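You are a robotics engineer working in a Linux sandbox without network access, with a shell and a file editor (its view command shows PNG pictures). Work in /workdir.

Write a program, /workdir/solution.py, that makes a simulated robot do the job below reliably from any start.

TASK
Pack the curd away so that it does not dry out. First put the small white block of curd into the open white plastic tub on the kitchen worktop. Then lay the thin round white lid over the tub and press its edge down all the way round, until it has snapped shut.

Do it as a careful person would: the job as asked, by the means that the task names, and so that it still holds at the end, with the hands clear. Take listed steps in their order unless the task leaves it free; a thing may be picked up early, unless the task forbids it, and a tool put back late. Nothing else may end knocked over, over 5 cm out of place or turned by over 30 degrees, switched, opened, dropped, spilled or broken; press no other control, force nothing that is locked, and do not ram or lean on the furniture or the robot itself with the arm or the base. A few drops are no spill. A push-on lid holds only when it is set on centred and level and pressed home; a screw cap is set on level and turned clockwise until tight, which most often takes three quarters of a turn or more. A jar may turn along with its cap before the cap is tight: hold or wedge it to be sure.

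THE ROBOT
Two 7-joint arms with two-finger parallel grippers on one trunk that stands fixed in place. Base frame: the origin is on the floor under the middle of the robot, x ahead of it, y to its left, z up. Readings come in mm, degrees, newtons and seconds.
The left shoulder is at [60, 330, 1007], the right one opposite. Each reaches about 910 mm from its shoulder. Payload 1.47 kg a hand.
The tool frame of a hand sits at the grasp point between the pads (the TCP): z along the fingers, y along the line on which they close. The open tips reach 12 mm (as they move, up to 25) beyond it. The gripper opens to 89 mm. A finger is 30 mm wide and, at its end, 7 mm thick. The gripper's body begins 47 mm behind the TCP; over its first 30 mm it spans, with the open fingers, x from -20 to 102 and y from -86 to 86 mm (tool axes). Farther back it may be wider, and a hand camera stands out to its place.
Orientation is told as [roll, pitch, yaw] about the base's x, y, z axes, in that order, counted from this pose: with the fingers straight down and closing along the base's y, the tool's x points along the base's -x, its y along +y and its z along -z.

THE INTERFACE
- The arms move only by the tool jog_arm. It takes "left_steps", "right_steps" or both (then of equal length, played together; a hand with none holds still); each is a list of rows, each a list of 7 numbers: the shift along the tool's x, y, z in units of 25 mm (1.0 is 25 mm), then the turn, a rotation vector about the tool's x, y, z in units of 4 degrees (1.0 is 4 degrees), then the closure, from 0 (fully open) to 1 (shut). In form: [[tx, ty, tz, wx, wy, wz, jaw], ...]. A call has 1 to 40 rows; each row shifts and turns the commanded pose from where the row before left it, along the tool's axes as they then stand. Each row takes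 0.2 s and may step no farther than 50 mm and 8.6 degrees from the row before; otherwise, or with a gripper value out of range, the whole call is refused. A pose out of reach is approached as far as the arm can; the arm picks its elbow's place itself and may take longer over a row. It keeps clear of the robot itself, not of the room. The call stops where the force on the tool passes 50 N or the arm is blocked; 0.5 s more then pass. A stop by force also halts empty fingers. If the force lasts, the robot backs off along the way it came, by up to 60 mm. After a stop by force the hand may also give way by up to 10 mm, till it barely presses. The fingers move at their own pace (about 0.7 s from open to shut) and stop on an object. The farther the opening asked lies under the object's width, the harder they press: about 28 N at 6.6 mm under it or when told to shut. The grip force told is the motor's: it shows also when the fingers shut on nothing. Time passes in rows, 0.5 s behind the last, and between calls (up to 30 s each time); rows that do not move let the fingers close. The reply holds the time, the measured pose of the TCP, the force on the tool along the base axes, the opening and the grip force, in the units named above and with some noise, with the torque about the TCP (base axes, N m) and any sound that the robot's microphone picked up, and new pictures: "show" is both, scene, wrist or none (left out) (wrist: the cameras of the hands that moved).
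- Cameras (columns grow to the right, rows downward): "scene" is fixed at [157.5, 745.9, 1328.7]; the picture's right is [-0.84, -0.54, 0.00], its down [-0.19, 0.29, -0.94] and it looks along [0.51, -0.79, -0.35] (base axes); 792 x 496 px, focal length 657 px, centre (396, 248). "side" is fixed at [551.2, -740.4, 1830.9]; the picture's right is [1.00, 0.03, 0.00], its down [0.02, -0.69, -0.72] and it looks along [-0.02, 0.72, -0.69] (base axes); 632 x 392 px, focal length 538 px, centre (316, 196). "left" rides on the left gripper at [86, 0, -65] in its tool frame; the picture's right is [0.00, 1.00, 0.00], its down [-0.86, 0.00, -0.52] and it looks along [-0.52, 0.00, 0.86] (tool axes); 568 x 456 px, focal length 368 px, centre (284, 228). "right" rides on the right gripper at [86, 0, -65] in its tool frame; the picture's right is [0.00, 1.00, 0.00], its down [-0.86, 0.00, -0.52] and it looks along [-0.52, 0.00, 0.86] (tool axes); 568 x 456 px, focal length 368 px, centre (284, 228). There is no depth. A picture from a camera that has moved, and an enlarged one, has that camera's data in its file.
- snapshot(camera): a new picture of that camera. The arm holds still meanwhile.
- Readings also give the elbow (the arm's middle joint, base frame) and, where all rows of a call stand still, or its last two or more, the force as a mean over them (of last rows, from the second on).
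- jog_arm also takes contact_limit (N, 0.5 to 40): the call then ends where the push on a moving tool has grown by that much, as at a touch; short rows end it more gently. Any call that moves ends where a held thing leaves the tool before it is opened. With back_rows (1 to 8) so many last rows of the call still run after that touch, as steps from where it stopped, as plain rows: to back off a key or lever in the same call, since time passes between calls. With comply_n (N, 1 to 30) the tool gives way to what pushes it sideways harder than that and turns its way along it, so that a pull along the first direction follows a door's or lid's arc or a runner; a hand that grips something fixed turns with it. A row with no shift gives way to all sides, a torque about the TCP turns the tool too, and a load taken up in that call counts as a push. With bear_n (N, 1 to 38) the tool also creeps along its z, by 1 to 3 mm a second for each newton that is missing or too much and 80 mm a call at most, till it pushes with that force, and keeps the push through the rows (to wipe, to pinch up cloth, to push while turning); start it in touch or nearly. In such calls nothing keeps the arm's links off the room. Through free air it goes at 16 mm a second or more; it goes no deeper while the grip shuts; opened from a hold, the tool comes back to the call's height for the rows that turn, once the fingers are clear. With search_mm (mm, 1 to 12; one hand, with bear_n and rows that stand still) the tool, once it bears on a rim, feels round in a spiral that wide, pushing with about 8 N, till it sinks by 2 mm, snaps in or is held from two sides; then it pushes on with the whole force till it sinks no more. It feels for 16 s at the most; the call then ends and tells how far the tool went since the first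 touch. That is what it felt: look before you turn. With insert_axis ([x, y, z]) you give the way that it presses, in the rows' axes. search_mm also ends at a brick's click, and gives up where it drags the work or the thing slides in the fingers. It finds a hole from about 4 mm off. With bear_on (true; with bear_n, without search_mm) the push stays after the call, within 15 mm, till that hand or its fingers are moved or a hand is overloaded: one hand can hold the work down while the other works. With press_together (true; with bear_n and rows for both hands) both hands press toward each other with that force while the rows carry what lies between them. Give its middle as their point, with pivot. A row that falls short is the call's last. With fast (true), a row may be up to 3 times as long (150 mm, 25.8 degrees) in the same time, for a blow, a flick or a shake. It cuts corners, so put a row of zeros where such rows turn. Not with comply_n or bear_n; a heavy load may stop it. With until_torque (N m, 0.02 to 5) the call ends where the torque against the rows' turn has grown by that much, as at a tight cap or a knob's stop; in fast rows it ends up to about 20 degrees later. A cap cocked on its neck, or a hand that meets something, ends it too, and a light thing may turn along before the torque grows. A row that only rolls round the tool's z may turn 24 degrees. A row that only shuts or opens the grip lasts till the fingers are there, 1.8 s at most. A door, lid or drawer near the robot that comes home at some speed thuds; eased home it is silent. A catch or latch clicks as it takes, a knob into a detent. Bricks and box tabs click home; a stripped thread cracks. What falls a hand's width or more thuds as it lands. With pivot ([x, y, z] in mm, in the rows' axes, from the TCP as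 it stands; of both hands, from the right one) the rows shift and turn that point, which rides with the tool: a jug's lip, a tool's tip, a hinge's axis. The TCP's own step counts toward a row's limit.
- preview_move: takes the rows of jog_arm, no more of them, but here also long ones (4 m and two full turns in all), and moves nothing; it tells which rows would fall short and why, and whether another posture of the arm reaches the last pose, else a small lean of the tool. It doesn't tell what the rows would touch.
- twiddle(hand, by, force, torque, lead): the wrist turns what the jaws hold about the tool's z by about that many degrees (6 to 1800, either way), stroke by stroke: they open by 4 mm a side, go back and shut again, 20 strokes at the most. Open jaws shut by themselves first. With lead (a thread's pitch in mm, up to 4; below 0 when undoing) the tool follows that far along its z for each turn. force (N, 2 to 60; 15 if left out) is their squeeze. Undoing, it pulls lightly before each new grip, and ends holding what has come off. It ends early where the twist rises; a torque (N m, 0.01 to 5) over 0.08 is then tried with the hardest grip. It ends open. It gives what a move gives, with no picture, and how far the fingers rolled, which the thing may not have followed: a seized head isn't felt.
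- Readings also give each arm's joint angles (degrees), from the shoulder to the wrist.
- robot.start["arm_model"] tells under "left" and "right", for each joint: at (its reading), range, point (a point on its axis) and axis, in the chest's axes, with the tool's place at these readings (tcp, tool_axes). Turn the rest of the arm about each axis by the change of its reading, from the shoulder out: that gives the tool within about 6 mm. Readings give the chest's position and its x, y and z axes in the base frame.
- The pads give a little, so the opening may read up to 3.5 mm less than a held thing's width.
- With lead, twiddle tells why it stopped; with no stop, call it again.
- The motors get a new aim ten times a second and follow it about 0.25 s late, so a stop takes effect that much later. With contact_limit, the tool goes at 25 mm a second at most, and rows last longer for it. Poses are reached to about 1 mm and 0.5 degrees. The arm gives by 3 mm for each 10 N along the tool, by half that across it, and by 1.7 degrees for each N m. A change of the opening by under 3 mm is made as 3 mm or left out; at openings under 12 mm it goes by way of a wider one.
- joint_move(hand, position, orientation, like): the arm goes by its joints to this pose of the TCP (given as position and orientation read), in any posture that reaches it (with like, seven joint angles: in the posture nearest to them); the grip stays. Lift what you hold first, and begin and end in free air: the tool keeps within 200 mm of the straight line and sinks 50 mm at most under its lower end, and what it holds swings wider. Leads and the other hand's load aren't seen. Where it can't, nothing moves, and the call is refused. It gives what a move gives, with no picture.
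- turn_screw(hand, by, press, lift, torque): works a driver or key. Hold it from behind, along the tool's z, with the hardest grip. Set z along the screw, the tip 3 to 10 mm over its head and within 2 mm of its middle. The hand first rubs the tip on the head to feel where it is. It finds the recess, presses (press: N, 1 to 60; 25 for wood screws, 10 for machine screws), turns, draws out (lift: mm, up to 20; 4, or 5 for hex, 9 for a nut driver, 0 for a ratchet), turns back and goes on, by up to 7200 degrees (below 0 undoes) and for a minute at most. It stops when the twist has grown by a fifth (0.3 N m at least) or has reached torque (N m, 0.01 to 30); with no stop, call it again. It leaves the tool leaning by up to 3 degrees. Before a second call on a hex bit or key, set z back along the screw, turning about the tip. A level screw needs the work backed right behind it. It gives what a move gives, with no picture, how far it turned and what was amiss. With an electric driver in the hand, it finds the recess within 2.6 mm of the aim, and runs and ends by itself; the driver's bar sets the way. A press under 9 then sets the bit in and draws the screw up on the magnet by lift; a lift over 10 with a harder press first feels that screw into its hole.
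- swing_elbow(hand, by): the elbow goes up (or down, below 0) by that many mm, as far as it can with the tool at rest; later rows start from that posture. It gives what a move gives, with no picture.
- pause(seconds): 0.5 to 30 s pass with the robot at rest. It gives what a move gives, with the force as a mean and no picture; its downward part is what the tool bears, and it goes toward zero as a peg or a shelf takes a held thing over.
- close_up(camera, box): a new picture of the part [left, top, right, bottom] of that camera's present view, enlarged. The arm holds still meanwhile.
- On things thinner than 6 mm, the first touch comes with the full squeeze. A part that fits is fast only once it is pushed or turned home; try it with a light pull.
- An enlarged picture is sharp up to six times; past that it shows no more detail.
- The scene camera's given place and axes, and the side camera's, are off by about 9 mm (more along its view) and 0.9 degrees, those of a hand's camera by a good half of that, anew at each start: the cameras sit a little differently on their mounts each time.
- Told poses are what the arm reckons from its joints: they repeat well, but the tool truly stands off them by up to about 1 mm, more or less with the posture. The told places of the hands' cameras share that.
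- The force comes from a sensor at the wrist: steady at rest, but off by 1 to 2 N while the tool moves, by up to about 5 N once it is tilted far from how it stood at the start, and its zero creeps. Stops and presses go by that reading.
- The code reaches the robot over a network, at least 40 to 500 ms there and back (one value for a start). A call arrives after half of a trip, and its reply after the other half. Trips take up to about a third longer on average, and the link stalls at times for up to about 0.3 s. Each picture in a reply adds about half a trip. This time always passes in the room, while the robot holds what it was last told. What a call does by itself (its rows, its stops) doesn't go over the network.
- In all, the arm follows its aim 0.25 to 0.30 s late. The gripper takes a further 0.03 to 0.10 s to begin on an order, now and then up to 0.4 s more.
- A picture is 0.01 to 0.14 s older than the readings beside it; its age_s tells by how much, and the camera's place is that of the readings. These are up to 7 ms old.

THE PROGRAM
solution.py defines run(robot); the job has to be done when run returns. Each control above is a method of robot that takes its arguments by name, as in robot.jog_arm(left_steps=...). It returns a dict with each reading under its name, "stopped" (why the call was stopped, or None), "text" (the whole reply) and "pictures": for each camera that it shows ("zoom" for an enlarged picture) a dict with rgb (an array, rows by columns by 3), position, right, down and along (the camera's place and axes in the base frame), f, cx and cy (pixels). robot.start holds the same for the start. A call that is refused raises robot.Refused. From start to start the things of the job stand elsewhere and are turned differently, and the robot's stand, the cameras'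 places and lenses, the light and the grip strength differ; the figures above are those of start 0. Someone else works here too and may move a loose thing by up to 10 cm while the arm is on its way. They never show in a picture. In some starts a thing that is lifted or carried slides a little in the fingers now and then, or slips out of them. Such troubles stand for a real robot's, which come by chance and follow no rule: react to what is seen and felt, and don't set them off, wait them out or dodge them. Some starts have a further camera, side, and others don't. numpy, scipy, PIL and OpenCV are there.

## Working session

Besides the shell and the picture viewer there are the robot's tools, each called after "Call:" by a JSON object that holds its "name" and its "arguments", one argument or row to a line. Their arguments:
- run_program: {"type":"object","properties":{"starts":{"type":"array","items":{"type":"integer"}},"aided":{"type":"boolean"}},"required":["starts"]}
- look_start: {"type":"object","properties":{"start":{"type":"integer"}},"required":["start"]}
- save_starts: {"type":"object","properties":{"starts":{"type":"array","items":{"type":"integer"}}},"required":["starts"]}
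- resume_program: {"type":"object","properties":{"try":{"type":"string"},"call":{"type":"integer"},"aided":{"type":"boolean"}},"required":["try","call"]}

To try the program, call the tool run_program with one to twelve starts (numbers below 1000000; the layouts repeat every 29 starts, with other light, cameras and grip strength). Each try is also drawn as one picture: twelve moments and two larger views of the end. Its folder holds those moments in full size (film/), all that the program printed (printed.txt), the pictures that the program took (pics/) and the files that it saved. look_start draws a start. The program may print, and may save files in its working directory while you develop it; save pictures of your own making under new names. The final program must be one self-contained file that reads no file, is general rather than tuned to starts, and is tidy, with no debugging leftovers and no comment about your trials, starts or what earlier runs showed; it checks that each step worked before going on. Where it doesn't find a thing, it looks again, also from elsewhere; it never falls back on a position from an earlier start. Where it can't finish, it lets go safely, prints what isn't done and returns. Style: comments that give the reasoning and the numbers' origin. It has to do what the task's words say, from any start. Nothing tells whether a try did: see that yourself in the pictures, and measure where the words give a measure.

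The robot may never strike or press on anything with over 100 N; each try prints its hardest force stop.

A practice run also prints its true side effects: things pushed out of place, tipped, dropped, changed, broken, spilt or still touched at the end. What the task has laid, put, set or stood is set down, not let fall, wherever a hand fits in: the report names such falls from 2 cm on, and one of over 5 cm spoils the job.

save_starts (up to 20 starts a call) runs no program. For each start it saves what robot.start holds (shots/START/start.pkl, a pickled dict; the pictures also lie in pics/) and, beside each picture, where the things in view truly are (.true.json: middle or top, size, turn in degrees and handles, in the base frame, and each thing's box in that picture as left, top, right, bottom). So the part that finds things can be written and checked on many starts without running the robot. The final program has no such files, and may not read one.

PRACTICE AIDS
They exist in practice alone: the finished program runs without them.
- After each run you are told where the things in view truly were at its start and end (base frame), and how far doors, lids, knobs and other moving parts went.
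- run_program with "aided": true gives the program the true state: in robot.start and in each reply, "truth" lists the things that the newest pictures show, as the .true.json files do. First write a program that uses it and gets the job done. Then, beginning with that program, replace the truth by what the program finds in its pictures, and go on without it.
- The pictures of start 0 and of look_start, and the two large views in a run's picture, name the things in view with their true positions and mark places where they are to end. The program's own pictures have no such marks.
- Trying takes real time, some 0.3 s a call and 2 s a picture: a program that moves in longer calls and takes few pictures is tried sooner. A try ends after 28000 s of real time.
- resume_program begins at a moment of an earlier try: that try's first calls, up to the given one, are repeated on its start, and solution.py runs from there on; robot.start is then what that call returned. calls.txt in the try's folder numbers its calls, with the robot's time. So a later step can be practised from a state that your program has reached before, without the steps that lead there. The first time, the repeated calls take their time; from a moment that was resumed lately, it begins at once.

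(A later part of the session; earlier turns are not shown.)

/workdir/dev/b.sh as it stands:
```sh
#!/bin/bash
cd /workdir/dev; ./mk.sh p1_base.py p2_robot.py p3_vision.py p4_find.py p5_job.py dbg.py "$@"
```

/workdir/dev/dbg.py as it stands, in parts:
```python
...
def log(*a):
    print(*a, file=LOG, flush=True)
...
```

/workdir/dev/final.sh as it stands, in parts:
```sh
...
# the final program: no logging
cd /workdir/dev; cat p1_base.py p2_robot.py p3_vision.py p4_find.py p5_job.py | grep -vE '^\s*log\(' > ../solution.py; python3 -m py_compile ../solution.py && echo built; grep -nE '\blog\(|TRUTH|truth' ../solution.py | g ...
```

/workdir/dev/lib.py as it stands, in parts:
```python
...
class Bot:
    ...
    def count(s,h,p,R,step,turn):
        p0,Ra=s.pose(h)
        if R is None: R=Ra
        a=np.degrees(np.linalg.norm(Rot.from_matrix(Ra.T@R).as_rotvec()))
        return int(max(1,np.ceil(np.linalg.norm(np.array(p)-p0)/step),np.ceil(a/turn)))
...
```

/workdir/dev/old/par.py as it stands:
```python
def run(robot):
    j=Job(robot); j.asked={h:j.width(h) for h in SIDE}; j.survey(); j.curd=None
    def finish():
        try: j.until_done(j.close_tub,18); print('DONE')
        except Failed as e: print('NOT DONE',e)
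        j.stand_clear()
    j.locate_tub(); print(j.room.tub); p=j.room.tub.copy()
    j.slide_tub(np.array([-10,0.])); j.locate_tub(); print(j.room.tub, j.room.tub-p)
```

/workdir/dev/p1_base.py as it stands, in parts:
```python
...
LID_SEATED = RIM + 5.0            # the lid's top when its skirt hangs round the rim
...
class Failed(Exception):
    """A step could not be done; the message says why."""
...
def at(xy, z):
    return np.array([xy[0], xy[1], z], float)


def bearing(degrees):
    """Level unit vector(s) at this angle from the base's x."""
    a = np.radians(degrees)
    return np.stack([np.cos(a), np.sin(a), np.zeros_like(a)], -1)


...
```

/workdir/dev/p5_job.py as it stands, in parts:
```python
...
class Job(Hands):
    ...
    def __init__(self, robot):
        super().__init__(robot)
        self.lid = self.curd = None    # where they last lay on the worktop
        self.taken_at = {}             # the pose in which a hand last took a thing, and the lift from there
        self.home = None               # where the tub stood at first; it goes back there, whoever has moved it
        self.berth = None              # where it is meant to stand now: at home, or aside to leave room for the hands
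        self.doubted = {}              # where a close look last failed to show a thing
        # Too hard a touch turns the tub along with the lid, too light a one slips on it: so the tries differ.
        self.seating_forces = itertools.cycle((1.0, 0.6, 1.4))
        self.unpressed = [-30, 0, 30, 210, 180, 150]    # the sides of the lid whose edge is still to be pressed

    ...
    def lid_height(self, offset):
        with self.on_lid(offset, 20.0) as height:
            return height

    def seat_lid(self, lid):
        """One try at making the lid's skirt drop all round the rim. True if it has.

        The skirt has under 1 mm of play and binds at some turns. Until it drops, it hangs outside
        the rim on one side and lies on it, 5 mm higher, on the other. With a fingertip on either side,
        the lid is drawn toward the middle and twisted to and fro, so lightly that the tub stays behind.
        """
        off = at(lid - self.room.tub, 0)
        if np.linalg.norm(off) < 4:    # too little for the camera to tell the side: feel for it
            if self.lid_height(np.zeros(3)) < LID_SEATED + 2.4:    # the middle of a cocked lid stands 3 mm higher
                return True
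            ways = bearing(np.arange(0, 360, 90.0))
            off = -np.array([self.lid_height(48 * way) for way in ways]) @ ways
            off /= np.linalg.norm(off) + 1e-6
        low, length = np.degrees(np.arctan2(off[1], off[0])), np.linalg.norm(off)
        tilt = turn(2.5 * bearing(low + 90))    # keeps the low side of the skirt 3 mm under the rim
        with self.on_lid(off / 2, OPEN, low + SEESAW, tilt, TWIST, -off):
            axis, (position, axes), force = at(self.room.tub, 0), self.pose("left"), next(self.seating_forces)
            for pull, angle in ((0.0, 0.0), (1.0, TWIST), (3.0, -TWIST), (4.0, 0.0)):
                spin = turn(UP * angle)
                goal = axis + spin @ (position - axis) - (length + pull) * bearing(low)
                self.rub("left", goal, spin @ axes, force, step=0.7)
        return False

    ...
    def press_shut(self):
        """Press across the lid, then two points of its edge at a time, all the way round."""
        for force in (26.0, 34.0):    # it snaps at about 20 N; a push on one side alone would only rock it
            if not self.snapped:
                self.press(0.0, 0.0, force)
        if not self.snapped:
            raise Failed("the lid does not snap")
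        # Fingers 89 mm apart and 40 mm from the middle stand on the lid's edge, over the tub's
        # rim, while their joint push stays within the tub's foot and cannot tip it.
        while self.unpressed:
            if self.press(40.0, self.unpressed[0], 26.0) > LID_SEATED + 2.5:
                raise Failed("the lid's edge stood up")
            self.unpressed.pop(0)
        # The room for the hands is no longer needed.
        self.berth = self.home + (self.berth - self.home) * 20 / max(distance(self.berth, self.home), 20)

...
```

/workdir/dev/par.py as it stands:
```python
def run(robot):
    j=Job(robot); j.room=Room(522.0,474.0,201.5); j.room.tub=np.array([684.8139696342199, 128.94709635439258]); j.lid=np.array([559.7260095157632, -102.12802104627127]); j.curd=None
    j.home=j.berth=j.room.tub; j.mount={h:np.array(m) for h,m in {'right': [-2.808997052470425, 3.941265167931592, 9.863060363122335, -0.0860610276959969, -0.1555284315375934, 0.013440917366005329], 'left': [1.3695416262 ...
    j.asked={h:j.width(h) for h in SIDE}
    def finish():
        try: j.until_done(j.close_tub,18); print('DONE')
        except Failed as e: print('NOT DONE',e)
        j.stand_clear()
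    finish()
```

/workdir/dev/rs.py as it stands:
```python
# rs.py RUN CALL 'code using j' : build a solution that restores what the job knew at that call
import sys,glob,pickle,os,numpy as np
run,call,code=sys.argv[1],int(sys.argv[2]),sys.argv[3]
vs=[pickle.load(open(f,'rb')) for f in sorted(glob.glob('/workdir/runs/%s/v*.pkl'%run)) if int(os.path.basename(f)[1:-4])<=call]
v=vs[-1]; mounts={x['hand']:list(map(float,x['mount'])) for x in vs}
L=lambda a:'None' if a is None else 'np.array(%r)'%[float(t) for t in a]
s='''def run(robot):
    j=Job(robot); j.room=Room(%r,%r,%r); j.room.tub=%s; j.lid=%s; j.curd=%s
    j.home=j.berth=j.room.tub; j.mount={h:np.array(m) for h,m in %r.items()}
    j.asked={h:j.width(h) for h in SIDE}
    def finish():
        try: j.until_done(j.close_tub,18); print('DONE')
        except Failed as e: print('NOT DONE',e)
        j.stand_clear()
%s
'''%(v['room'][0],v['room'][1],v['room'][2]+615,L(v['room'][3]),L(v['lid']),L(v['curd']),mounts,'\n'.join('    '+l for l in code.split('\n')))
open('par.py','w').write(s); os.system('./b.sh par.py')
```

```bash
cd /workdir/runs && head -60 087_start3051/log.txt | grep -v '^     q' | cut -c1-260; echo; grep -l "does not snap" 0[5678]*/printed.txt; grep -c "heard" 0[678]*/log.txt | awk -F: '{print $2}' | sort | uniq -c
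```

```text
1 lid_on_tub>look>transfer l t219 p 646.8,141.2,1132.0 o -0.2,31.2,162.0 F -0.2,0.1,0.0 w 88.8 ff 0.0  | ock 701.0,149.0,854.0 t0 y70.0 | tub 683.0,129.0,891.0 t0 y82.0 | cap 683.0,129.0,955.0 t3 y178.0
2 lid_on_tub>look>picture l t219 p 646.8,141.2,1132.0 o -0.2,31.2,162.0 F -0.2,0.1,0.0 w 88.8 ff 0.0  | ock 701.0,149.0,854.0 t0 y70.0 | tub 683.0,129.0,891.0 t0 y82.0 | cap 683.0,129.0,955.0 t3 y178.0
on tub [-4.52197063  1.10986414] 1.0 0.9939290695573315 True
3 lid_on_tub>look>transfer l t222 p 537.5,176.3,1050.0 o 0.4,67.2,162.6 F 0.2,0.0,0.1 w 88.8 ff 0.0  | ock 701.0,149.0,854.0 t0 y70.0 | tub 683.0,129.0,891.0 t0 y82.0 | cap 683.0,129.0,955.0 t3 y178.0
4 lid_on_tub>look>picture l t222 p 537.5,176.3,1050.0 o 0.4,67.2,162.6 F 0.2,0.0,0.1 w 88.8 ff 0.0  | ock 701.0,149.0,854.0 t0 y70.0 | tub 683.0,129.0,891.0 t0 y82.0 | cap 683.0,129.0,955.0 t3 y178.0
foot [680.32374934 129.26077325] 0.3333333333333333 lid [680.291999   130.05696049]
astray [-4.4902203   0.31367689] [0. 0.]
5 __enter__>on_lid>grip l t225 p 537.8,176.0,1050.1 o 0.4,67.2,162.6 F 0.2,0.0,0.0 w 20.3 ff 0.1  | ock 701.0,149.0,854.0 t0 y70.0 | tub 683.0,129.0,891.0 t0 y82.0 | cap 683.0,129.0,955.0 t3 y178.0
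6 __enter__>on_lid>transfer l t228 p 685.6,119.6,1054.1 o 0.2,7.9,117.1 F 0.0,0.1,0.3 w 20.3 ff 0.0  | ock 701.0,149.0,854.0 t0 y70.0 | tub 683.0,129.0,891.0 t0 y82.0 | cap 683.0,129.0,955.0 t3 y178.0
7 touch_down>move>line l t230 p 685.8,118.5,997.2 o -0.3,8.2,117.1 F -0.1,0.1,0.2 w 20.3 ff 0.1  | ock 701.0,149.0,854.0 t0 y70.0 | tub 683.0,129.0,891.0 t0 y82.0 | cap 683.0,129.0,955.0 t3 y178.0
9 on_lid>touch_down>line l t236 p 685.1,119.7,982.4 o -0.3,8.1,117.1 F 0.1,0.0,1.0 w 20.3 ff 0.0 STOP | ock 701.0,149.0,854.0 t0 y70.0 | tub 683.0,129.0,891.0 t0 y82.0 | cap 683.0,129.0,952.0 t0 y178.0
touch [0. 0.] 955.5647049481744
10 on_lid>shift>line l t238 p 685.3,119.8,1027.3 o -0.2,8.1,117.1 F 0.0,-0.1,0.2 w 20.3 ff 0.1  | ock 701.0,149.0,854.0 t0 y70.0 | tub 683.0,129.0,891.0 t0 y82.0 | cap 683.0,129.0,952.0 t0 y178.0
   >> ['heard: snap']
11 __enter__>on_lid>grip l t240 p 685.3,119.9,1027.3 o -0.2,8.1,117.1 F 0.0,-0.1,0.1 w 88.8 ff 0.1  | ock 701.0,149.0,854.0 t0 y70.0 | tub 683.0,129.0,891.0 t0 y82.0 | cap 683.0,129.0,952.0 t0 y178.0
12 __enter__>on_lid>transfer l t241 p 660.1,120.3,1097.3 o -0.3,8.1,117.1 F -0.1,0.0,0.0 w 88.8 ff 0.1  | ock 701.0,149.0,854.0 t0 y70.0 | tub 683.0,129.0,891.0 t0 y82.0 | cap 683.0,129.0,952.0 t0 y178.0
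13 __enter__>on_lid>transfer l t246 p 714.6,91.4,1042.9 o 0.0,-15.9,-47.8 F 0.0,-0.1,0.3 w 88.8 ff 0.1  | ock 701.0,149.0,854.0 t0 y70.0 | tub 683.0,129.0,891.0 t0 y82.0 | cap 683.0,129.0,952.0 t0 y178.0
14 __enter__>on_lid>picture l t246 p 714.6,91.4,1042.9 o 0.0,-15.9,-47.8 F 0.0,-0.1,0.3 w 88.8 ff 0.1  | ock 701.0,149.0,854.0 t0 y70.0 | tub 683.0,129.0,891.0 t0 y82.0 | cap 683.0,129.0,952.0 t0 y178.0
hover [-0.88823517  0.60719939] 0.6083333333333333 0.978772959372894 true [ 2.67625066 -0.26077325]
15 touch_down>move>line l t248 p 713.5,92.0,986.6 o 0.0,-15.8,-47.9 F 0.1,0.0,0.1 w 88.8 ff 0.1  | ock 701.0,149.0,854.0 t0 y70.0 | tub 683.0,129.0,891.0 t0 y82.0 | cap 683.0,129.0,952.0 t0 y178.0
17 on_lid>touch_down>line l t254 p 713.7,91.7,971.3 o 0.0,-15.8,-47.9 F 0.0,0.0,1.1 w 88.8 ff 0.0 STOP | ock 701.0,149.0,854.0 t0 y70.0 | tub 683.0,129.0,891.0 t0 y82.0 | cap 683.0,129.0,952.0 t0 y178.0
touch [ 26.8021244  -29.69252647] 955.6217175298536
18 press>shift>line l t260 p 714.8,90.6,970.7 o 0.1,-17.0,-48.0 F -3.9,1.1,24.0 w 89.3 ff 0.5  | ock 702.0,149.0,854.0 t1 y70.0 | tub 684.0,128.0,891.0 t1 y82.0 | cap 684.0,128.0,953.0 t1 y178.0
19 on_lid>shift>line l t261 p 714.0,91.4,991.6 o 0.0,-16.1,-47.9 F 0.1,0.1,0.2 w 88.8 ff 0.0  | ock 702.0,149.0,854.0 t0 y70.0 | tub 683.0,129.0,891.0 t0 y82.0 | cap 683.0,129.0,952.0 t0 y178.0
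20 __enter__>on_lid>transfer l t263 p 689.2,91.9,1060.6 o 0.1,-16.0,-47.9 F 0.3,0.3,-0.6 w 88.8 ff 0.1  | ock 702.0,149.0,854.0 t0 y70.0 | tub 683.0,129.0,891.0 t0 y82.0 | cap 683.0,129.0,952.0 t0 y178.0
21 __enter__>on_lid>transfer l t265 p 728.0,114.2,1042.4 o 0.0,-16.1,-17.9 F 0.4,0.0,0.2 w 88.8 ff 0.0  | ock 702.0,149.0,854.0 t0 y70.0 | tub 683.0,129.0,891.0 t0 y82.0 | cap 683.0,129.0,952.0 t0 y178.0
22 __enter__>on_lid>picture l t265 p 728.0,114.2,1042.4 o 0.0,-16.1,-17.9 F 0.4,0.0,0.2 w 88.8 ff 0.0  | ock 702.0,149.0,854.0 t0 y70.0 | tub 683.0,129.0,891.0 t0 y82.0 | cap 683.0,129.0,952.0 t0 y178.0
hover [ 0.61924077 -0.14274582] 0.6166666666666667 0.9812113412184865 true [ 3.56448584 -0.86797264]
23 touch_down>move>line l t267 p 728.7,113.6,987.0 o 0.0,-16.1,-17.9 F 0.1,0.0,0.2 w 88.8 ff 0.1  | ock 702.0,149.0,854.0 t0 y70.0 | tub 683.0,129.0,891.0 t0 y82.0 | cap 683.0,129.0,952.0 t0 y178.0
25 on_lid>touch_down>line l t273 p 727.9,114.2,971.6 o 0.0,-16.1,-17.9 F 0.2,0.1,1.1 w 88.8 ff 0.2 STOP | ock 702.0,149.0,854.0 t0 y70.0 | tub 683.0,129.0,891.0 t0 y82.0 | cap 683.0,129.0,952.0 t0 y178.0
touch [ 38.06333736 -12.29562318] 955.9217175298537
26 press>shift>line l t279 p 729.8,114.5,971.9 o -0.1,-17.2,-17.9 F -1.0,0.3,3.4 w 88.8 ff 0.2 STOP | ock 703.0,149.0,854.0 t1 y70.0 | tub 685.0,129.0,892.0 t1 y82.0 | cap 685.0,129.0,953.0 t1 y178.0
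27 on_lid>shift>line l t281 p 730.3,114.6,1015.0 o -0.1,-17.2,-17.9 F 0.2,0.1,0.1 w 88.8 ff 0.0  | ock 702.0,149.0,854.0 t0 y70.0 | tub 684.0,129.0,891.0 t0 y82.0 | cap 684.0,129.0,952.0 t0 y178.0
28 __enter__>on_lid>transfer l t282 p 652.3,115.2,1070.4 o 0.0,-17.5,-18.1 F 0.2,0.1,0.0 w 88.8 ff 0.0  | ock 702.0,149.0,854.0 t0 y70.0 | tub 684.0,129.0,891.0 t0 y82.0 | cap 684.0,129.0,952.0 t0 y178.0
29 __enter__>on_lid>transfer l t290 p 730.2,140.7,1042.6 o -0.1,-16.0,12.2 F 0.2,0.0,0.1 w 88.8 ff 0.1  | ock 702.0,149.0,854.0 t0 y70.0 | tub 684.0,129.0,891.0 t0 y82.0 | cap 684.0,129.0,952.0 t0 y178.0
30 __enter__>on_lid>picture l t290 p 730.2,140.7,1042.6 o -0.1,-16.0,12.2 F 0.2,0.0,0.1 w 88.8 ff 0.1  | ock 702.0,149.0,854.0 t0 y70.0 | tub 684.0,129.0,891.0 t0 y82.0 | cap 684.0,129.0,952.0 t0 y178.0
hover [ 1.17910706 -0.78346404] 0.6166666666666667 0.978784145433145 true [ 3.94524507 -0.72522682]
31 touch_down>move>line l t292 p 730.7,139.3,987.0 o -0.1,-16.0,12.3 F 0.2,0.2,0.2 w 88.8 ff 0.0  | ock 702.0,149.0,854.0 t0 y70.0 | tub 684.0,129.0,891.0 t0 y82.0 | cap 684.0,129.0,952.0 t0 y178.0
33 on_lid>touch_down>line l t298 p 731.6,139.6,971.3 o 0.0,-15.9,11.8 F 0.2,0.0,1.1 w 88.8 ff 0.1 STOP | ock 702.0,149.0,854.0 t0 y70.0 | tub 684.0,129.0,891.0 t0 y82.0 | cap 684.0,129.0,952.0 t0 y178.0
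touch [39.11092694  8.38661991] 955.6217175298536
34 press>shift>line l t304 p 733.7,139.5,970.7 o -0.1,-17.0,11.9 F -3.0,2.2,24.6 w 89.3 ff 0.8  | ock 704.0,149.0,854.0 t1 y70.0 | tub 686.0,129.0,892.0 t1 y82.0 | cap 686.0,129.0,953.0 t1 y178.0
35 on_lid>shift>line l t306 p 732.2,140.0,990.9 o 0.1,-15.9,11.8 F 0.3,0.1,0.1 w 88.8 ff 0.1  | ock 703.0,149.0,854.0 t0 y70.0 | tub 684.0,129.0,891.0 t0 y82.0 | cap 684.0,129.0,952.0 t0 y178.0
36 __enter__>on_lid>transfer l t310 p 642.5,120.6,1038.9 o 0.0,-0.1,-168.0 F 0.3,0.0,0.3 w 88.8 ff 0.1  | ock 703.0,149.0,854.0 t0 y70.0 | tub 684.0,129.0,891.0 t0 y82.0 | cap 684.0,129.0,952.0 t0 y178.0
37 __enter__>on_lid>picture l t310 p 642.5,120.6,1038.9 o 0.0,-0.1,-168.0 F 0.3,0.0,0.3 w 88.8 ff 0.1  | ock 703.0,149.0,854.0 t0 y70.0 | tub 684.0,129.0,891.0 t0 y82.0 | cap 684.0,129.0,952.0 t0 y178.0
hover [1.64329482 1.33302658] 0.7416666666666667 0.9834583921743245 true [2.76613801 0.05823722]
38 touch_down>move>line l t312 p 643.1,121.8,982.7 o -0.1,-0.1,-168.1 F 0.0,0.0,0.1 w 88.8 ff 0.0  | ock 703.0,149.0,854.0 t0 y70.0 | tub 684.0,129.0,891.0 t0 y82.0 | cap 684.0,129.0,952.0 t0 y178.0
40 on_lid>touch_down>line l t318 p 643.3,121.8,967.5 o -0.1,-0.1,-167.6 F 0.0,0.3,0.9 w 88.8 ff 0.2 STOP | ock 703.0,149.0,854.0 t0 y70.0 | tub 684.0,129.0,891.0 t0 y82.0 | cap 684.0,129.0,952.0 t0 y178.0
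touch [-39.11584369  -8.36365786] 955.4910723774101
41 press>shift>line l t324 p 644.0,121.6,968.0 o 0.0,0.2,-167.4 F 0.4,-0.1,2.4 w 88.8 ff 0.4 STOP | ock 704.0,148.0,854.0 t0 y69.0 | tub 686.0,128.0,891.0 t0 y81.0 | cap 686.0,128.0,952.0 t0 y178.0
42 on_lid>shift>line l t326 p 643.8,121.3,1011.4 o 0.1,0.2,-167.4 F 0.2,0.1,0.1 w 88.8 ff 0.0  | ock 704.0,148.0,854.0 t0 y69.0 | tub 686.0,128.0,891.0 t0 y81.0 | cap 686.0,128.0,952.0 t0 y178.0

084_start3046/printed.txt
085_start3051/printed.txt
     22 0
     69 1
      9 2
```

```bash
cd /workdir && cat > /tmp/p.py <<'E'
import glob,re,numpy as np
# every centre press: orientation, force at end, snapped?
for f in sorted(glob.glob('runs/0[678][0-9]*/log.txt')):
    L=open(f).read().split('\n'); out=[]; snapped=False
    for i,l in enumerate(L):
        if re.match(r'\d+ press>shift>line',l) and not snapped:
            o=re.search(r' o (\S+) F (\S+)',l); s='snap' in L[i+1]
            out.append('%s F%s %s'%(o.group(1),o.group(2),'SNAP' if s else '-'))
        if 'heard' in l and 'snap' in l: snapped=True
    if len(out)!=1 or abs(float(out[0].split(',')[1]))>10: print(f.split('/')[1],' | '.join(out))
E
python3 /tmp/p.py
```

```text
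060_start1 0.0,17.3,149.4 F-5.4,3.5,23.4 SNAP
060_start4 
060_start9 
061_start16 -0.1,16.9,153.8 F-4.9,2.1,23.6 SNAP
061_start25 0.0,17.1,156.8 F-4.9,2.0,23.0 SNAP
061_start28 
062_start1002 0.0,17.1,154.6 F-4.6,2.6,21.4 SNAP
062_start1006 0.0,25.2,165.4 F-3.6,0.2,18.5 SNAP
062_start1009 
062_start1010 0.0,25.0,153.9 F-4.2,2.0,20.8 SNAP
062_start1011 0.0,17.1,156.6 F-5.3,2.4,23.1 SNAP
063_start2001 
063_start2002 
063_start2003 
063_start2004 
063_start2005 
063_start2006 
064_start2005 
064_start2006 
064_start2007 
064_start2008 
064_start2009 
064_start2010 
065_start1014 
065_start1016 
065_start1017 
065_start1020 
065_start1021 
065_start1022 -0.1,17.0,151.0 F-4.1,3.4,22.7 SNAP
066_start1020 
067_start1020 
069_start3002 
070_start3002 
071_start1021 
071_start1025 0.0,25.1,154.4 F-4.1,0.9,21.2 SNAP
071_start1029 
071_start1031 -0.1,17.1,154.4 F-2.5,0.6,22.6 SNAP
072_start2011 0.1,33.2,150.0 F-3.9,2.2,20.3 SNAP
072_start2017 0.0,17.2,154.0 F-3.4,0.8,23.4 SNAP
076_start3015 
077_start3015 
078_start3015 
079_start1006 -0.1,33.1,166.0 F-4.7,0.4,19.0 SNAP
079_start1020 
079_start1024 
079_start1025 0.0,33.3,150.8 F-2.0,0.0,18.8 SNAP
080_start1024 
081_start1024 
082_start1006 
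082_start1025 
087_start3051 
```

Call:
{"name": "resume_program", "arguments": {
  "try": "085_start3051",
  "call": 131,
  "aided": true
}}

```text
start 3051: the program ran to its end; ended at 540 s after 123 calls; force stops 0; side effects: none; picture: runs/088_start3051/film.png
truly, at the start (base frame, mm): curd block middle [701.0, 295.0, 850.0], turned 91.0 degrees; cream tub middle [686.0, 129.0, 891.0], turned 82.0 degrees
truly, at the end (base frame, mm): cream tub middle [686.0, 136.0, 891.0], turned 81.0 degrees
truly, parts that move: stereo tuning knob turns from 0 (shut) to 270 (open) degrees: 0 at the start, 0 to 0 on the way, 0 at the end; far cassette flap turns from 0 (shut) to 38 (open) degrees: -0 at the start, -0 to -0 on the way, -0 at the end; stereo volume knob turns from 0 (shut) to 240 (open) degrees: 0 at the start, 0 to 0 on the way, 0 at the end; middle kitchen drawer slides from 0 (shut) to 343 (open) mm: 0 at the start, 0 to 0 on the way, 0 at the end; near cassette flap turns from 0 (shut) to 38 (open) degrees: -0 at the start, -0 to -0 on the way, -0 at the end; stereo power knob turns from 0 (shut) to 70 (open) degrees: 0 at the start, 0 to 0 on the way, 0 at the end; far kitchen drawer slides from 0 (shut) to 343 (open) mm: 0 at the start, 0 to 0 on the way, 0 at the end
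Trying again: the lid does not snap.
Trying again: the lid does not snap.
DONE
```

```bash
cd /workdir/runs && head -44 088_start3051/log.txt | grep -v '^     q' | sed -E 's/\| ock [^|]*//' | cut -c1-220
```

```text
1 lid_on_tub>look>transfer l t258 p 646.3,141.4,1132.6 o -0.2,31.1,162.1 F 0.0,-0.1,-0.1 w 88.8 ff 0.1  | tub 682.0,131.0,891.0 t0 y81.0 | cap 684.0,132.0,955.0 t3 y178.0
2 lid_on_tub>look>picture l t258 p 646.3,141.4,1132.6 o -0.2,31.1,162.1 F 0.0,-0.1,-0.1 w 88.8 ff 0.1  | tub 682.0,131.0,891.0 t0 y81.0 | cap 684.0,132.0,955.0 t3 y178.0
on tub [-3.67178461  4.08482803] 1.0 0.9938408936900672 True
3 lid_on_tub>look>transfer l t261 p 538.1,179.0,1049.9 o -0.3,67.4,162.2 F 0.2,0.4,0.0 w 88.8 ff 0.0  | tub 682.0,131.0,891.0 t0 y81.0 | cap 684.0,132.0,955.0 t3 y178.0
4 lid_on_tub>look>picture l t261 p 538.1,179.0,1049.9 o -0.3,67.4,162.2 F 0.2,0.4,0.0 w 88.8 ff 0.0  | tub 682.0,131.0,891.0 t0 y81.0 | cap 684.0,132.0,955.0 t3 y178.0
foot [679.65639383 131.76680631] 0.3333333333333333 lid [681.14218502 133.03192438]
astray [-5.1575758   2.81970996] [0. 0.]
5 __enter__>on_lid>grip l t264 p 538.3,178.6,1050.1 o -0.3,67.4,162.1 F 0.3,-0.1,0.0 w 20.3 ff 0.0  | tub 682.0,131.0,891.0 t0 y81.0 | cap 684.0,132.0,955.0 t3 y178.0
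6 __enter__>on_lid>transfer l t267 p 690.0,128.3,1054.0 o 0.0,8.2,162.3 F 0.3,0.0,0.1 w 20.3 ff 0.1  | tub 682.0,131.0,891.0 t0 y81.0 | cap 684.0,132.0,955.0 t3 y178.0
7 touch_down>move>line l t269 p 690.8,128.7,997.1 o 0.0,7.8,162.3 F 0.2,0.1,0.2 w 20.3 ff 0.1  | tub 682.0,131.0,891.0 t0 y81.0 | cap 684.0,132.0,955.0 t3 y178.0
9 on_lid>touch_down>line l t274 p 691.1,128.0,985.9 o 0.0,7.8,162.3 F -0.1,-0.1,1.0 w 20.3 ff 0.1 STOP | tub 682.0,131.0,891.0 t0 y81.0 | cap 684.0,132.0,955.0 t3 y178.0
touch [0. 0.] 959.0647049481744
10 on_lid>shift>line l t276 p 690.8,128.5,1030.4 o 0.0,7.8,162.3 F 0.2,-0.1,0.4 w 20.3 ff 0.0  | tub 682.0,131.0,891.0 t0 y81.0 | cap 684.0,132.0,955.0 t3 y178.0
11 __enter__>on_lid>grip l t278 p 690.8,128.6,1030.5 o 0.0,7.8,162.3 F 0.3,0.0,0.2 w 88.8 ff 0.1  | tub 682.0,131.0,891.0 t0 y81.0 | cap 684.0,132.0,955.0 t3 y178.0
12 __enter__>on_lid>transfer l t279 p 665.9,127.9,1099.5 o 0.0,7.9,162.3 F 0.1,-0.1,0.0 w 88.8 ff 0.1  | tub 682.0,131.0,891.0 t0 y81.0 | cap 684.0,132.0,955.0 t3 y178.0
13 __enter__>on_lid>transfer l t281 p 680.0,131.4,1040.3 o 0.1,0.2,162.3 F 0.3,0.0,0.6 w 88.8 ff 0.1  | tub 682.0,131.0,891.0 t0 y81.0 | cap 684.0,132.0,955.0 t3 y178.0
14 __enter__>on_lid>picture l t281 p 680.0,131.4,1040.3 o 0.1,0.2,162.3 F 0.3,0.0,0.6 w 88.8 ff 0.1  | tub 682.0,131.0,891.0 t0 y81.0 | cap 684.0,132.0,955.0 t3 y178.0
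hover [0.10781033 0.73331007] 0.9583333333333334 1.0110624764917726 true [4.34360617 0.23319369]
15 touch_down>move>line l t283 p 679.1,133.7,981.4 o 0.0,-0.2,162.2 F 0.1,0.1,0.1 w 88.8 ff 0.1  | tub 682.0,131.0,891.0 t0 y81.0 | cap 684.0,132.0,955.0 t3 y178.0
17 on_lid>touch_down>line l t288 p 679.2,133.1,972.3 o 0.1,-0.2,162.2 F -0.1,0.2,1.0 w 88.8 ff 0.1 STOP | tub 682.0,131.0,891.0 t0 y81.0 | cap 684.0,132.0,955.0 t2 y177.0
touch [ 0. -0.] 960.29107237741
18 press>shift>line l t293 p 679.9,130.4,969.4 o 0.7,0.7,162.0 F -2.3,-0.6,25.0 w 89.9 ff 2.2  | tub 682.0,131.0,891.0 t0 y82.0 | cap 685.0,132.0,955.0 t3 y178.0
19 on_lid>shift>line l t295 p 679.5,132.3,994.2 o 0.0,-0.1,162.2 F 0.2,0.0,0.1 w 88.8 ff 0.0  | tub 681.0,132.0,891.0 t0 y81.0 | cap 684.0,133.0,955.0 t3 y177.0
20 __enter__>on_lid>transfer l t296 p 679.9,132.4,1038.5 o 0.0,-0.2,162.2 F 0.0,0.0,0.0 w 88.8 ff 0.1  | tub 681.0,132.0,891.0 t0 y81.0 | cap 684.0,133.0,955.0 t3 y177.0
21 __enter__>on_lid>picture l t296 p 679.9,132.4,1038.5 o 0.0,-0.2,162.2 F 0.0,0.0,0.0 w 88.8 ff 0.1  | tub 681.0,132.0,891.0 t0 y81.0 | cap 684.0,133.0,955.0 t3 y177.0
hover [-0.07996406  1.19937295] 0.975 1.0127698228874298 true [4.23579584 0.49988362]
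22 touch_down>move>line l t299 p 679.4,133.7,982.8 o -0.2,0.2,162.2 F 0.2,0.1,0.1 w 88.8 ff 0.0  | tub 681.0,132.0,891.0 t0 y81.0 | cap 684.0,133.0,955.0 t3 y177.0
24 on_lid>touch_down>line l t304 p 679.8,133.7,972.7 o 0.1,0.1,162.4 F -0.3,0.2,0.8 w 88.8 ff 0.2 STOP | tub 681.0,132.0,891.0 t0 y81.0 | cap 684.0,133.0,955.0 t2 y177.0
touch [ 0. -0.] 960.6910723774101
25 press>shift>line l t310 p 680.5,131.0,969.4 o 0.7,1.1,162.2 F -2.8,-0.5,24.4 w 89.9 ff 2.0  | tub 682.0,132.0,891.0 t0 y81.0 | cap 685.0,133.0,955.0 t3 y177.0
26 on_lid>shift>line l t311 p 680.0,133.1,993.9 o 0.0,0.2,162.4 F 0.2,0.0,0.0 w 88.8 ff 0.0  | tub 681.0,133.0,891.0 t0 y81.0 | cap 684.0,134.0,955.0 t3 y177.0
FAILED the lid does not snap
27 back_off>shift>line l t313 p 680.5,133.2,1036.9 o 0.0,0.2,162.4 F 0.2,0.2,0.1 w 88.8 ff 0.0  | tub 681.0,133.0,891.0 t0 y81.0 | cap 684.0,134.0,955.0 t3 y177.0
28 lid_on_tub>look>transfer l t315 p 641.2,146.3,1132.0 o 0.0,31.0,162.5 F 0.1,0.1,0.1 w 88.8 ff 0.0  | tub 681.0,133.0,891.0 t0 y81.0 | cap 684.0,134.0,955.0 t3 y177.0
29 lid_on_tub>look>picture l t315 p 641.2,146.3,1132.0 o 0.0,31.0,162.5 F 0.1,0.1,0.1 w 88.8 ff 0.0  | tub 681.0,133.0,891.0 t0 y81.0 | cap 684.0,134.0,955.0 t3 y177.0
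on tub [1.29675104 1.37576787] 1.0 0.9940626648790036 True
30 lid_on_tub>look>transfer l t318 p 537.9,180.3,1050.1 o -0.3,67.1,162.3 F 0.2,0.0,0.0 w 88.8 ff 0.0  | tub 681.0,133.0,891.0 t0 y81.0 | cap 684.0,134.0,955.0 t3 y177.0
```

```bash
cd /workdir && cat > /tmp/h.py <<'E'
import glob,re,numpy as np
A={'seated':[],'cocked':[]};B={'seated':[],'cocked':[]}
for f in sorted(glob.glob('runs/0[678][0-9]*/log.txt')):
    L=open(f).read().split('\n')
    for i,l in enumerate(L):
        m=re.match(r'touch \[\s*-?0\.\s+-?0\.\] (\S+)',l)
        if not m: continue
        p=next(x for x in L[i-1::-1] if ' w ' in x)
        c=re.search(r'cap [\d.-]+,[\d.-]+,([\d.]+) t(\d+)',p); w=float(re.search(r' w (\S+)',p).group(1))
        if not c: continue
        k='cocked' if float(c.group(1))>953.5 else 'seated'
        (A if w<30 else B)[k].append((round(float(m.group(1)),1),int(float(c.group(1))),int(c.group(2))))
for n,D in(('narrow',A),('open',B)):
    for k,v in D.items():
        print(n,k,len(v),[x[0] for x in sorted(v)]); print('   ',sorted(set(x[1:] for x in v)))
E
python3 /tmp/h.py; grep -E "^touch|FAILED|heard" runs/088_start3051/log.txt
```

```text
narrow seated 77 [955.6, 956.0, 956.6, 956.7, 956.7, 956.8, 956.8, 956.8, 956.9, 956.9, 956.9, 957.0, 957.0, 957.0, 957.1, 957.1, 957.1, 957.1, 957.1, 957.2, 957.2, 957.2, 957.2, 957.2, 957.3, 957.3, 957.3, 957.3, 957.3, 957.3, 957.3, 957.3, 957.3, 957.3, 957.3, 957.3, 957.4, 957.4, 957.4, 957.4, 957.4, 957.4, 957.4, 957.4, 957.5, 957.5, 957.6, 957.6, 957.6, 957.6, 957.6, 957.6, 957.7, 957.7, 957.7, 957.7, 957.7, 957.7, 957.7, 957.8, 957.8, 957.8, 957.8, 957.8, 957.9, 957.9, 957.9, 957.9, 958.0, 958.2, 958.4, 958.4, 958.5, 958.7, 958.9, 959.6, 959.8]
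    [(952, 0)]
narrow cocked 53 [958.6, 958.8, 958.9, 959.1, 959.1, 959.4, 959.4, 960.0, 960.1, 960.1, 960.2, 960.2, 960.3, 960.3, 960.5, 960.5, 960.6, 960.6, 960.6, 960.6, 960.6, 960.7, 960.7, 960.7, 960.8, 960.8, 960.8, 960.8, 960.8, 960.8, 960.9, 960.9, 961.0, 961.0, 961.0, 961.1, 961.1, 961.2, 961.2, 961.2, 961.3, 961.4, 961.5, 961.5, 961.6, 961.6, 961.6, 961.6, 961.6, 961.9, 962.1, 962.1, 962.3]
    [(954, 2), (955, 3), (955, 4), (956, 3), (956, 4), (956, 5)]
open seated 64 [956.0, 956.5, 956.7, 956.8, 956.9, 956.9, 956.9, 956.9, 957.0, 957.0, 957.1, 957.1, 957.1, 957.1, 957.2, 957.2, 957.2, 957.2, 957.2, 957.3, 957.3, 957.3, 957.4, 957.4, 957.4, 957.4, 957.4, 957.4, 957.4, 957.4, 957.5, 957.5, 957.5, 957.5, 957.5, 957.5, 957.5, 957.6, 957.6, 957.6, 957.7, 957.7, 957.7, 957.7, 957.7, 957.7, 957.7, 957.8, 957.8, 957.8, 957.9, 957.9, 957.9, 957.9, 958.0, 958.0, 958.1, 958.2, 958.2, 958.6, 958.7, 958.8, 958.8, 958.9]
    [(952, 0), (953, 0), (953, 1)]
open cocked 11 [960.0, 960.3, 960.3, 960.4, 960.5, 960.7, 960.7, 960.7, 960.9, 961.7, 962.4]
    [(955, 2), (955, 3), (956, 0), (956, 2)]
touch [0. 0.] 959.0647049481744
touch [ 0. -0.] 960.29107237741
touch [ 0. -0.] 960.6910723774101
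FAILED the lid does not snap
touch [0. 0.] 959.0647049481744
touch [ 0. -0.] 960.6910723774101
touch [ 0. -0.] 960.3910723774101
FAILED the lid does not snap
touch [0. 0.] 958.5647049481744
touch [ 0. -0.] 959.9910723774101
   >> ['heard: snap', 'stopped in row 4 (left hand): the held thing left the tool; the commanded pose is now the measured one']
touch [ 27.18823517 -29.33939107] 954.6203459211196
touch [ 38.24694837 -11.71199984] 954.8217175298537
touch [38.98856189  8.93823484] 954.7203459211196
touch [-38.99656915  -8.90323507] 954.6910723774101
touch [-38.25637916  11.68115806] 954.79107237741
touch [-27.26320544  29.26973913] 954.8910723774101
```

```bash
cd /workdir && cat > /tmp/h2.py <<'E'
import glob,re,numpy as np
R=[]
for f in sorted(glob.glob('runs/0[5678][0-9]*/log.txt')):
    L=open(f).read().split('\n'); T=[]
    for i,l in enumerate(L):
        m=re.match(r'touch \[\s*(\S+)\s+(\S+?)\s*\] (\S+)',l)
        if not m: continue
        p=next(x for x in L[i-1::-1] if ' w ' in x)
        c=re.search(r'cap [\d.-]+,[\d.-]+,([\d.]+) t(\d+)',p); w=float(re.search(r' w (\S+)',p).group(1))
        o=re.search(r' o \S+?,(\S+?),',p).group(1)
        if c and w<30: T.append((np.array([float(m.group(1)),float(m.group(2))]),float(m.group(3)),int(float(c.group(1))),int(c.group(2)),round(float(o))))
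    for k in range(len(T)-4):
        s=T[k:k+5]
        if np.linalg.norm(s[0][0])<1 and all(np.linalg.norm(t[0])>40 for t in s[1:]):
            v=sum(t[1]*t[0]/48 for t in s[1:])
            R.append((round(float(np.linalg.norm(v)),1),f.split('/')[1],[round(t[1]-957,1) for t in s],[t[2:4] for t in s],[t[4] for t in s]))
for r in sorted(R): print(*r)
E
python3 /tmp/h2.py | sed 's/, /,/g'
```

```text
0.1 060_start11 [2.4,0.3,0.3,0.4,0.3] [(954,2),(952,0),(952,0),(952,0),(952,0)] [8,8,-8,-8,8]
0.2 079_start1006 [3.8,0.8,0.6,0.6,0.6] [(955,3),(955,3),(952,0),(952,0),(952,0)] [24,40,24,16,40]
0.2 086_start3053 [2.6,0.2,0.3,0.2,0.1] [(952,0),(952,0),(952,0),(952,0),(952,0)] [8,16,8,-8,8]
0.3 056_start0 [3.3,0.7,0.2,0.5,0.4] [(955,3),(955,3),(952,0),(952,0),(952,0)] [8,8,-8,-8,8]
0.3 079_start3015 [2.8,0.1,0.2,0.3,0.4] [(952,0),(952,0),(952,0),(952,0),(952,0)] [-8,8,-8,-8,8]
0.5 060_start4 [3.0,0.4,-0.2,-0.1,-0.3] [(955,3),(955,3),(952,0),(952,0),(952,0)] [-8,8,-8,-8,-8]
2.5 062_start1007 [3.6,1.1,2.7,0.2,0.4] [(955,3),(955,3),(952,0),(952,0),(952,0)] [8,8,8,-8,8]
2.9 061_start16 [4.2,1.7,3.8,0.9,1.1] [(955,3),(956,3),(952,0),(952,0),(952,0)] [16,24,16,8,24]
2.9 071_start1032 [5.1,2.8,5.1,5.7,5.3] [(956,3),(956,4),(956,4),(957,0),(956,4)] [8,24,8,8,16]
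3.1 061_start17 [4.2,1.6,4.1,4.7,4.2] [(956,3),(956,4),(956,4),(957,0),(956,4)] [8,24,8,8,16]
3.2 062_start1003 [3.9,1.4,4.1,4.6,4.2] [(956,3),(956,4),(956,3),(957,0),(956,3)] [8,24,8,8,16]
3.6 062_start1002 [4.6,1.7,3.4,4.9,5.1] [(956,4),(956,4),(956,4),(957,0),(957,1)] [16,24,16,8,24]
3.7 060_start9 [4.0,0.8,4.0,4.5,3.9] [(956,4),(956,4),(956,3),(957,0),(956,4)] [-8,8,-8,-8,8]
3.7 062_start1011 [5.1,2.4,4.1,5.7,5.8] [(956,4),(956,4),(956,4),(957,0),(957,0)] [16,24,16,8,24]
3.7 065_start1013 [3.7,0.9,2.7,4.3,4.2] [(956,4),(956,4),(956,4),(957,0),(957,0)] [8,8,8,-8,8]
3.7 071_start1024 [4.5,1.5,4.4,5.2,4.3] [(956,3),(956,4),(956,4),(957,0),(956,5)] [-8,8,-8,-8,8]
3.8 061_start28 [3.6,0.5,4.2,4.2,3.3] [(956,4),(956,4),(956,3),(957,0),(957,5)] [-8,8,-8,-8,8]
3.9 065_start1018 [3.6,0.5,3.5,4.1,1.9] [(956,3),(956,4),(956,3),(957,0),(956,5)] [8,8,-8,-8,8]
3.9 072_start2016 [3.1,0.1,3.5,4.0,3.4] [(956,3),(956,4),(956,4),(957,0),(956,3)] [8,8,-8,-8,8]
4.0 056_start3 [3.7,0.9,3.4,4.7,4.5] [(955,3),(955,3),(955,3),(957,0),(957,0)] [8,8,-8,-8,8]
4.0 069_start3002 [3.1,0.7,3.5,4.5,2.3] [(955,3),(956,4),(955,3),(957,0),(957,5)] [8,8,-8,-8,8]
4.2 061_start27 [3.6,1.1,3.1,4.8,5.0] [(955,3),(955,3),(955,3),(957,0),(957,0)] [8,8,8,-8,8]
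4.2 065_start1014 [3.5,0.9,3.3,4.9,4.6] [(955,3),(955,3),(955,3),(957,0),(957,0)] [-8,8,-8,-8,8]
4.2 079_start1024 [4.6,3.2,5.2,4.9,1.4] [(955,3),(958,6),(957,0),(955,3),(956,5)] [-8,8,-8,-8,-8]
4.3 062_start1001 [3.2,0.4,3.4,4.5,2.0] [(955,3),(955,3),(955,3),(957,0),(957,5)] [8,8,-8,-8,8]
4.3 062_start1012 [3.3,1.5,1.8,4.9,4.4] [(955,3),(955,3),(955,4),(957,0),(955,3)] [-8,8,-8,-8,8]
4.3 065_start1017 [4.5,0.9,4.6,5.2,4.5] [(956,5),(956,5),(956,5),(957,0),(956,5)] [8,8,-8,-8,8]
4.3 072_start2011 [5.3,2.0,4.7,6.3,5.4] [(955,3),(956,5),(955,3),(957,0),(956,4)] [32,40,24,24,32]
4.3 072_start2012 [4.6,1.7,4.7,5.9,4.0] [(955,4),(955,4),(955,4),(957,0),(957,6)] [8,8,-8,-8,8]
4.4 060_start8 [4.6,1.0,3.7,5.2,5.3] [(955,4),(955,5),(955,4),(957,0),(956,2)] [8,16,8,-8,8]
4.4 065_start1016 [3.3,0.8,4.0,4.8,2.0] [(955,3),(955,3),(955,3),(957,0),(957,5)] [8,16,8,8,16]
4.4 079_start3015 [3.8,1.1,1.9,4.5,4.7] [(955,3),(955,4),(955,4),(957,0),(957,0)] [-8,-8,-8,-8,8]
4.5 059_start13 [2.9,-0.1,2.6,4.4,2.5] [(955,3),(956,5),(955,3),(957,0),(956,5)] [8,8,8,-8,8]
4.5 071_start1021 [3.7,1.5,1.6,4.9,4.6] [(955,3),(955,4),(955,4),(957,0),(957,0)] [8,16,8,-8,8]
4.5 071_start1031 [3.2,0.7,4.0,4.8,2.2] [(955,3),(955,3),(955,3),(957,0),(956,5)] [16,24,16,8,24]
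4.6 056_start1 [4.0,0.9,4.8,4.8,2.1] [(956,4),(956,5),(957,0),(957,0),(957,5)] [8,16,8,8,16]
4.6 056_start23 [3.8,0.6,3.1,4.9,4.6] [(955,4),(956,4),(955,4),(957,0),(955,4)] [-8,8,-8,-8,8]
4.6 060_start6 [3.5,0.9,1.1,4.4,4.2] [(955,3),(955,4),(955,4),(957,0),(957,0)] [8,16,8,-8,8]
4.6 072_start2011 [4.9,1.5,5.1,6.1,5.4] [(955,3),(955,4),(955,3),(957,0),(956,5)] [32,40,24,24,40]
4.7 060_start8 [3.7,0.5,3.8,5.1,3.0] [(955,4),(955,4),(955,4),(957,0),(956,5)] [8,8,8,-8,8]
4.8 072_start2012 [4.6,1.5,5.0,6.1,3.6] [(955,4),(955,4),(955,4),(957,0),(956,5)] [-8,8,-8,-8,8]
4.8 079_start1024 [4.0,2.2,5.1,5.2,1.4] [(955,3),(955,4),(957,0),(957,0),(956,5)] [-8,8,-8,-8,-8]
4.8 079_start1024 [4.1,2.6,5.4,5.0,1.3] [(955,3),(955,4),(957,0),(957,0),(956,4)] [-8,8,-8,-8,8]
4.9 056_start23 [4.0,0.6,2.7,5.0,4.9] [(955,4),(956,4),(955,4),(957,0),(956,2)] [-8,8,-8,-8,8]
4.9 082_start1006 [3.8,0.2,3.6,5.0,4.4] [(955,4),(955,4),(955,4),(957,0),(957,0)] [32,40,24,16,40]
5.0 062_start1001 [2.4,0.1,3.1,4.5,0.8] [(955,3),(955,4),(955,3),(956,1),(955,3)] [8,8,-8,-8,8]
5.1 065_start1024 [4.3,0.6,5.0,5.2,2.8] [(956,5),(956,5),(956,5),(957,0),(956,5)] [-8,8,-8,-8,8]
5.1 082_start1006 [4.1,0.1,3.7,5.1,4.8] [(955,4),(955,4),(955,4),(957,0),(957,1)] [32,40,24,24,-32]
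5.2 062_start1006 [4.4,0.5,4.8,4.8,1.8] [(956,3),(955,4),(955,3),(957,0),(956,4)] [24,40,24,16,40]
5.2 079_start1024 [3.8,1.8,5.4,5.2,1.4] [(955,3),(955,4),(956,1),(956,1),(956,4)] [-8,8,-8,-8,-8]
5.3 062_start1008 [3.8,0.7,4.6,4.8,1.2] [(956,5),(957,6),(957,0),(957,0),(956,5)] [16,24,8,8,16]
5.3 082_start1025 [4.0,1.5,5.3,5.3,1.6] [(955,3),(955,4),(956,1),(957,0),(956,5)] [32,40,24,24,32]
5.4 079_start1024 [4.2,1.2,5.3,5.2,1.6] [(956,4),(956,4),(957,1),(957,0),(956,4)] [-8,8,-8,-8,8]
5.4 082_start1025 [3.9,1.4,5.3,5.4,1.7] [(955,3),(955,3),(955,3),(956,2),(956,4)] [32,40,24,24,32]
5.6 082_start1025 [3.6,1.2,5.2,5.7,1.9] [(955,3),(955,4),(955,3),(956,2),(956,4)] [32,40,24,24,32]
6.1 079_start1024 [3.8,1.5,5.8,5.7,1.4] [(955,3),(955,3),(955,3),(956,2),(955,4)] [-8,8,-8,-8,-8]
```

```bash
cd /workdir && for f in runs/0[678]*/log.txt; do n=$(grep -c "heard.*snap" $f); [ $n -gt 1 ] && echo $f $n; done; grep -h -o "heard[^']*" runs/0[678]*/log.txt | sort | uniq -c
cd /workdir/dev && cp p5_job.py old/p5_job_b.py && cat > /tmp/x.py <<'E'
s=open('p5_job.py').read()
def rep(a,b):
    global s
    assert s.count(a)==1,a
    s=s.replace(a,b)
rep('''        self.unpressed = [''','''        self.balked = False            # the lid has just refused to snap: it is not seated, however it feels
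        self.unpressed = [''')
rep('''        off = at(lid - self.room.tub, 0)
        if np.linalg.norm(off) < 4:    # too little for the camera to tell the side: feel for it
            if self.lid_height(np.zeros(3)) < LID_SEATED + 2.4:    # the middle of a cocked lid stands 3 mm higher
                return True
            ways = bearing(np.arange(0, 360, 90.0))
            off = -np.array([self.lid_height(48 * way) for way in ways]) @ ways
''','''        off = at(lid - self.room.tub, 0)
        balked, self.balked = self.balked, False
        if np.linalg.norm(off) < 4:    # too little for the camera to tell the side: feel for it
            # A touch is good to 1 mm. A cocked lid stands 3 mm higher in the middle, and its sides differ by 3 to 5.
            if not balked and self.lid_height(np.zeros(3)) < LID_SEATED + 1.2:
                return True
            ways = bearing(np.arange(0, 360, 90.0))
            off = -np.array([self.lid_height(48 * way) for way in ways]) @ ways
            if self.snapped or not balked and np.linalg.norm(off) < 1.5:
                return True
''')
rep('''        if not self.snapped:
            raise Failed("the lid does not snap")
''','''        if not self.snapped:
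            self.balked = True
            raise Failed("the lid does not snap")
''')
open('p5_job.py','w').write(s)
E
python3 /tmp/x.py && python3 rs.py 086_start3051 170 'finish()' && echo ok
```

```text
     79 heard: snap
      9 heard: thud
ok
```

Call:
{"name": "resume_program", "arguments": {
  "try": "085_start3051",
  "call": 131,
  "aided": true
}}

```text
start 3051: the program ran to its end; ended at 494 s after 103 calls; force stops 0; side effects: none; picture: runs/089_start3051/film.png
truly, at the start (base frame, mm): curd block middle [701.0, 295.0, 850.0], turned 91.0 degrees; cream tub middle [686.0, 129.0, 891.0], turned 82.0 degrees
truly, at the end (base frame, mm): cream tub middle [685.0, 127.0, 891.0], turned 79.0 degrees
truly, parts that move: stereo tuning knob turns from 0 (shut) to 270 (open) degrees: 0 at the start, 0 to 0 on the way, 0 at the end; far cassette flap turns from 0 (shut) to 38 (open) degrees: -0 at the start, -0 to -0 on the way, -0 at the end; stereo volume knob turns from 0 (shut) to 240 (open) degrees: 0 at the start, 0 to 0 on the way, 0 at the end; middle kitchen drawer slides from 0 (shut) to 343 (open) mm: 0 at the start, 0 to 0 on the way, 0 at the end; near cassette flap turns from 0 (shut) to 38 (open) degrees: -0 at the start, -0 to -0 on the way, -0 at the end; stereo power knob turns from 0 (shut) to 70 (open) degrees: 0 at the start, 0 to 0 on the way, 0 at the end; far kitchen drawer slides from 0 (shut) to 343 (open) mm: 0 at the start, 0 to 0 on the way, 0 at the end
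DONE
```

```bash
cd /workdir/runs && grep -E "^touch|FAILED|heard|rub>line" 089_start3051/log.txt | sed -E 's/\| ock [^|]*//' | cut -c1-200
```

```text
touch [0. 0.] 958.6647049481744
touch [48.  0.] 956.7426367293069
touch [2.93915232e-15 4.80000000e+01] 957.8647049481744
touch [-4.80000000e+01  5.87830464e-15] 960.1647049481744
touch [-8.81745695e-15 -4.80000000e+01] 959.7647049481744
touch [0.43714082 0.24270924] 958.6357318510179
38 seat_lid>rub>line l t334 p 675.2,133.8,969.7 o 2.4,-0.8,138.7 F 0.2,0.0,0.4 w 88.8 ff 0.1  | tub 682.0,131.0,891.0 t0 y82.0 | cap 682.0,131.0,953.0 t1 y177.0
39 seat_lid>rub>line l t336 p 673.5,134.0,969.1 o 2.0,-0.7,152.7 F 0.5,0.9,1.7 w 88.8 ff 0.4  | tub 681.0,133.0,891.0 t0 y84.0 | cap 681.0,133.0,953.0 t1 y-178.0
40 seat_lid>rub>line l t338 p 673.6,132.8,969.5 o 2.5,-0.6,125.0 F 0.5,-0.3,1.8 w 88.8 ff 0.3  | tub 682.0,128.0,891.0 t0 y78.0 | cap 682.0,128.0,954.0 t2 y160.0
41 seat_lid>rub>line l t340 p 671.7,133.1,970.0 o 2.5,-1.0,138.5 F 0.2,0.0,0.4 w 88.8 ff 0.5  | tub 682.0,129.0,891.0 t0 y79.0 | cap 682.0,129.0,954.0 t2 y174.0
touch [0. 0.] 955.6647049481744
   >> ['heard: snap']
touch [ 26.81350241 -29.68225208] 955.7217175298537
touch [ 38.07497877 -12.25952656] 955.8217175298537
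touch [39.10599201  8.409601  ] 955.8217175298537
touch [-39.11896589  -8.34904234] 955.9910723774101
touch [-38.08286204  12.23501609] 955.8910723774101
touch [-26.83592099  29.66198484] 955.79107237741
```

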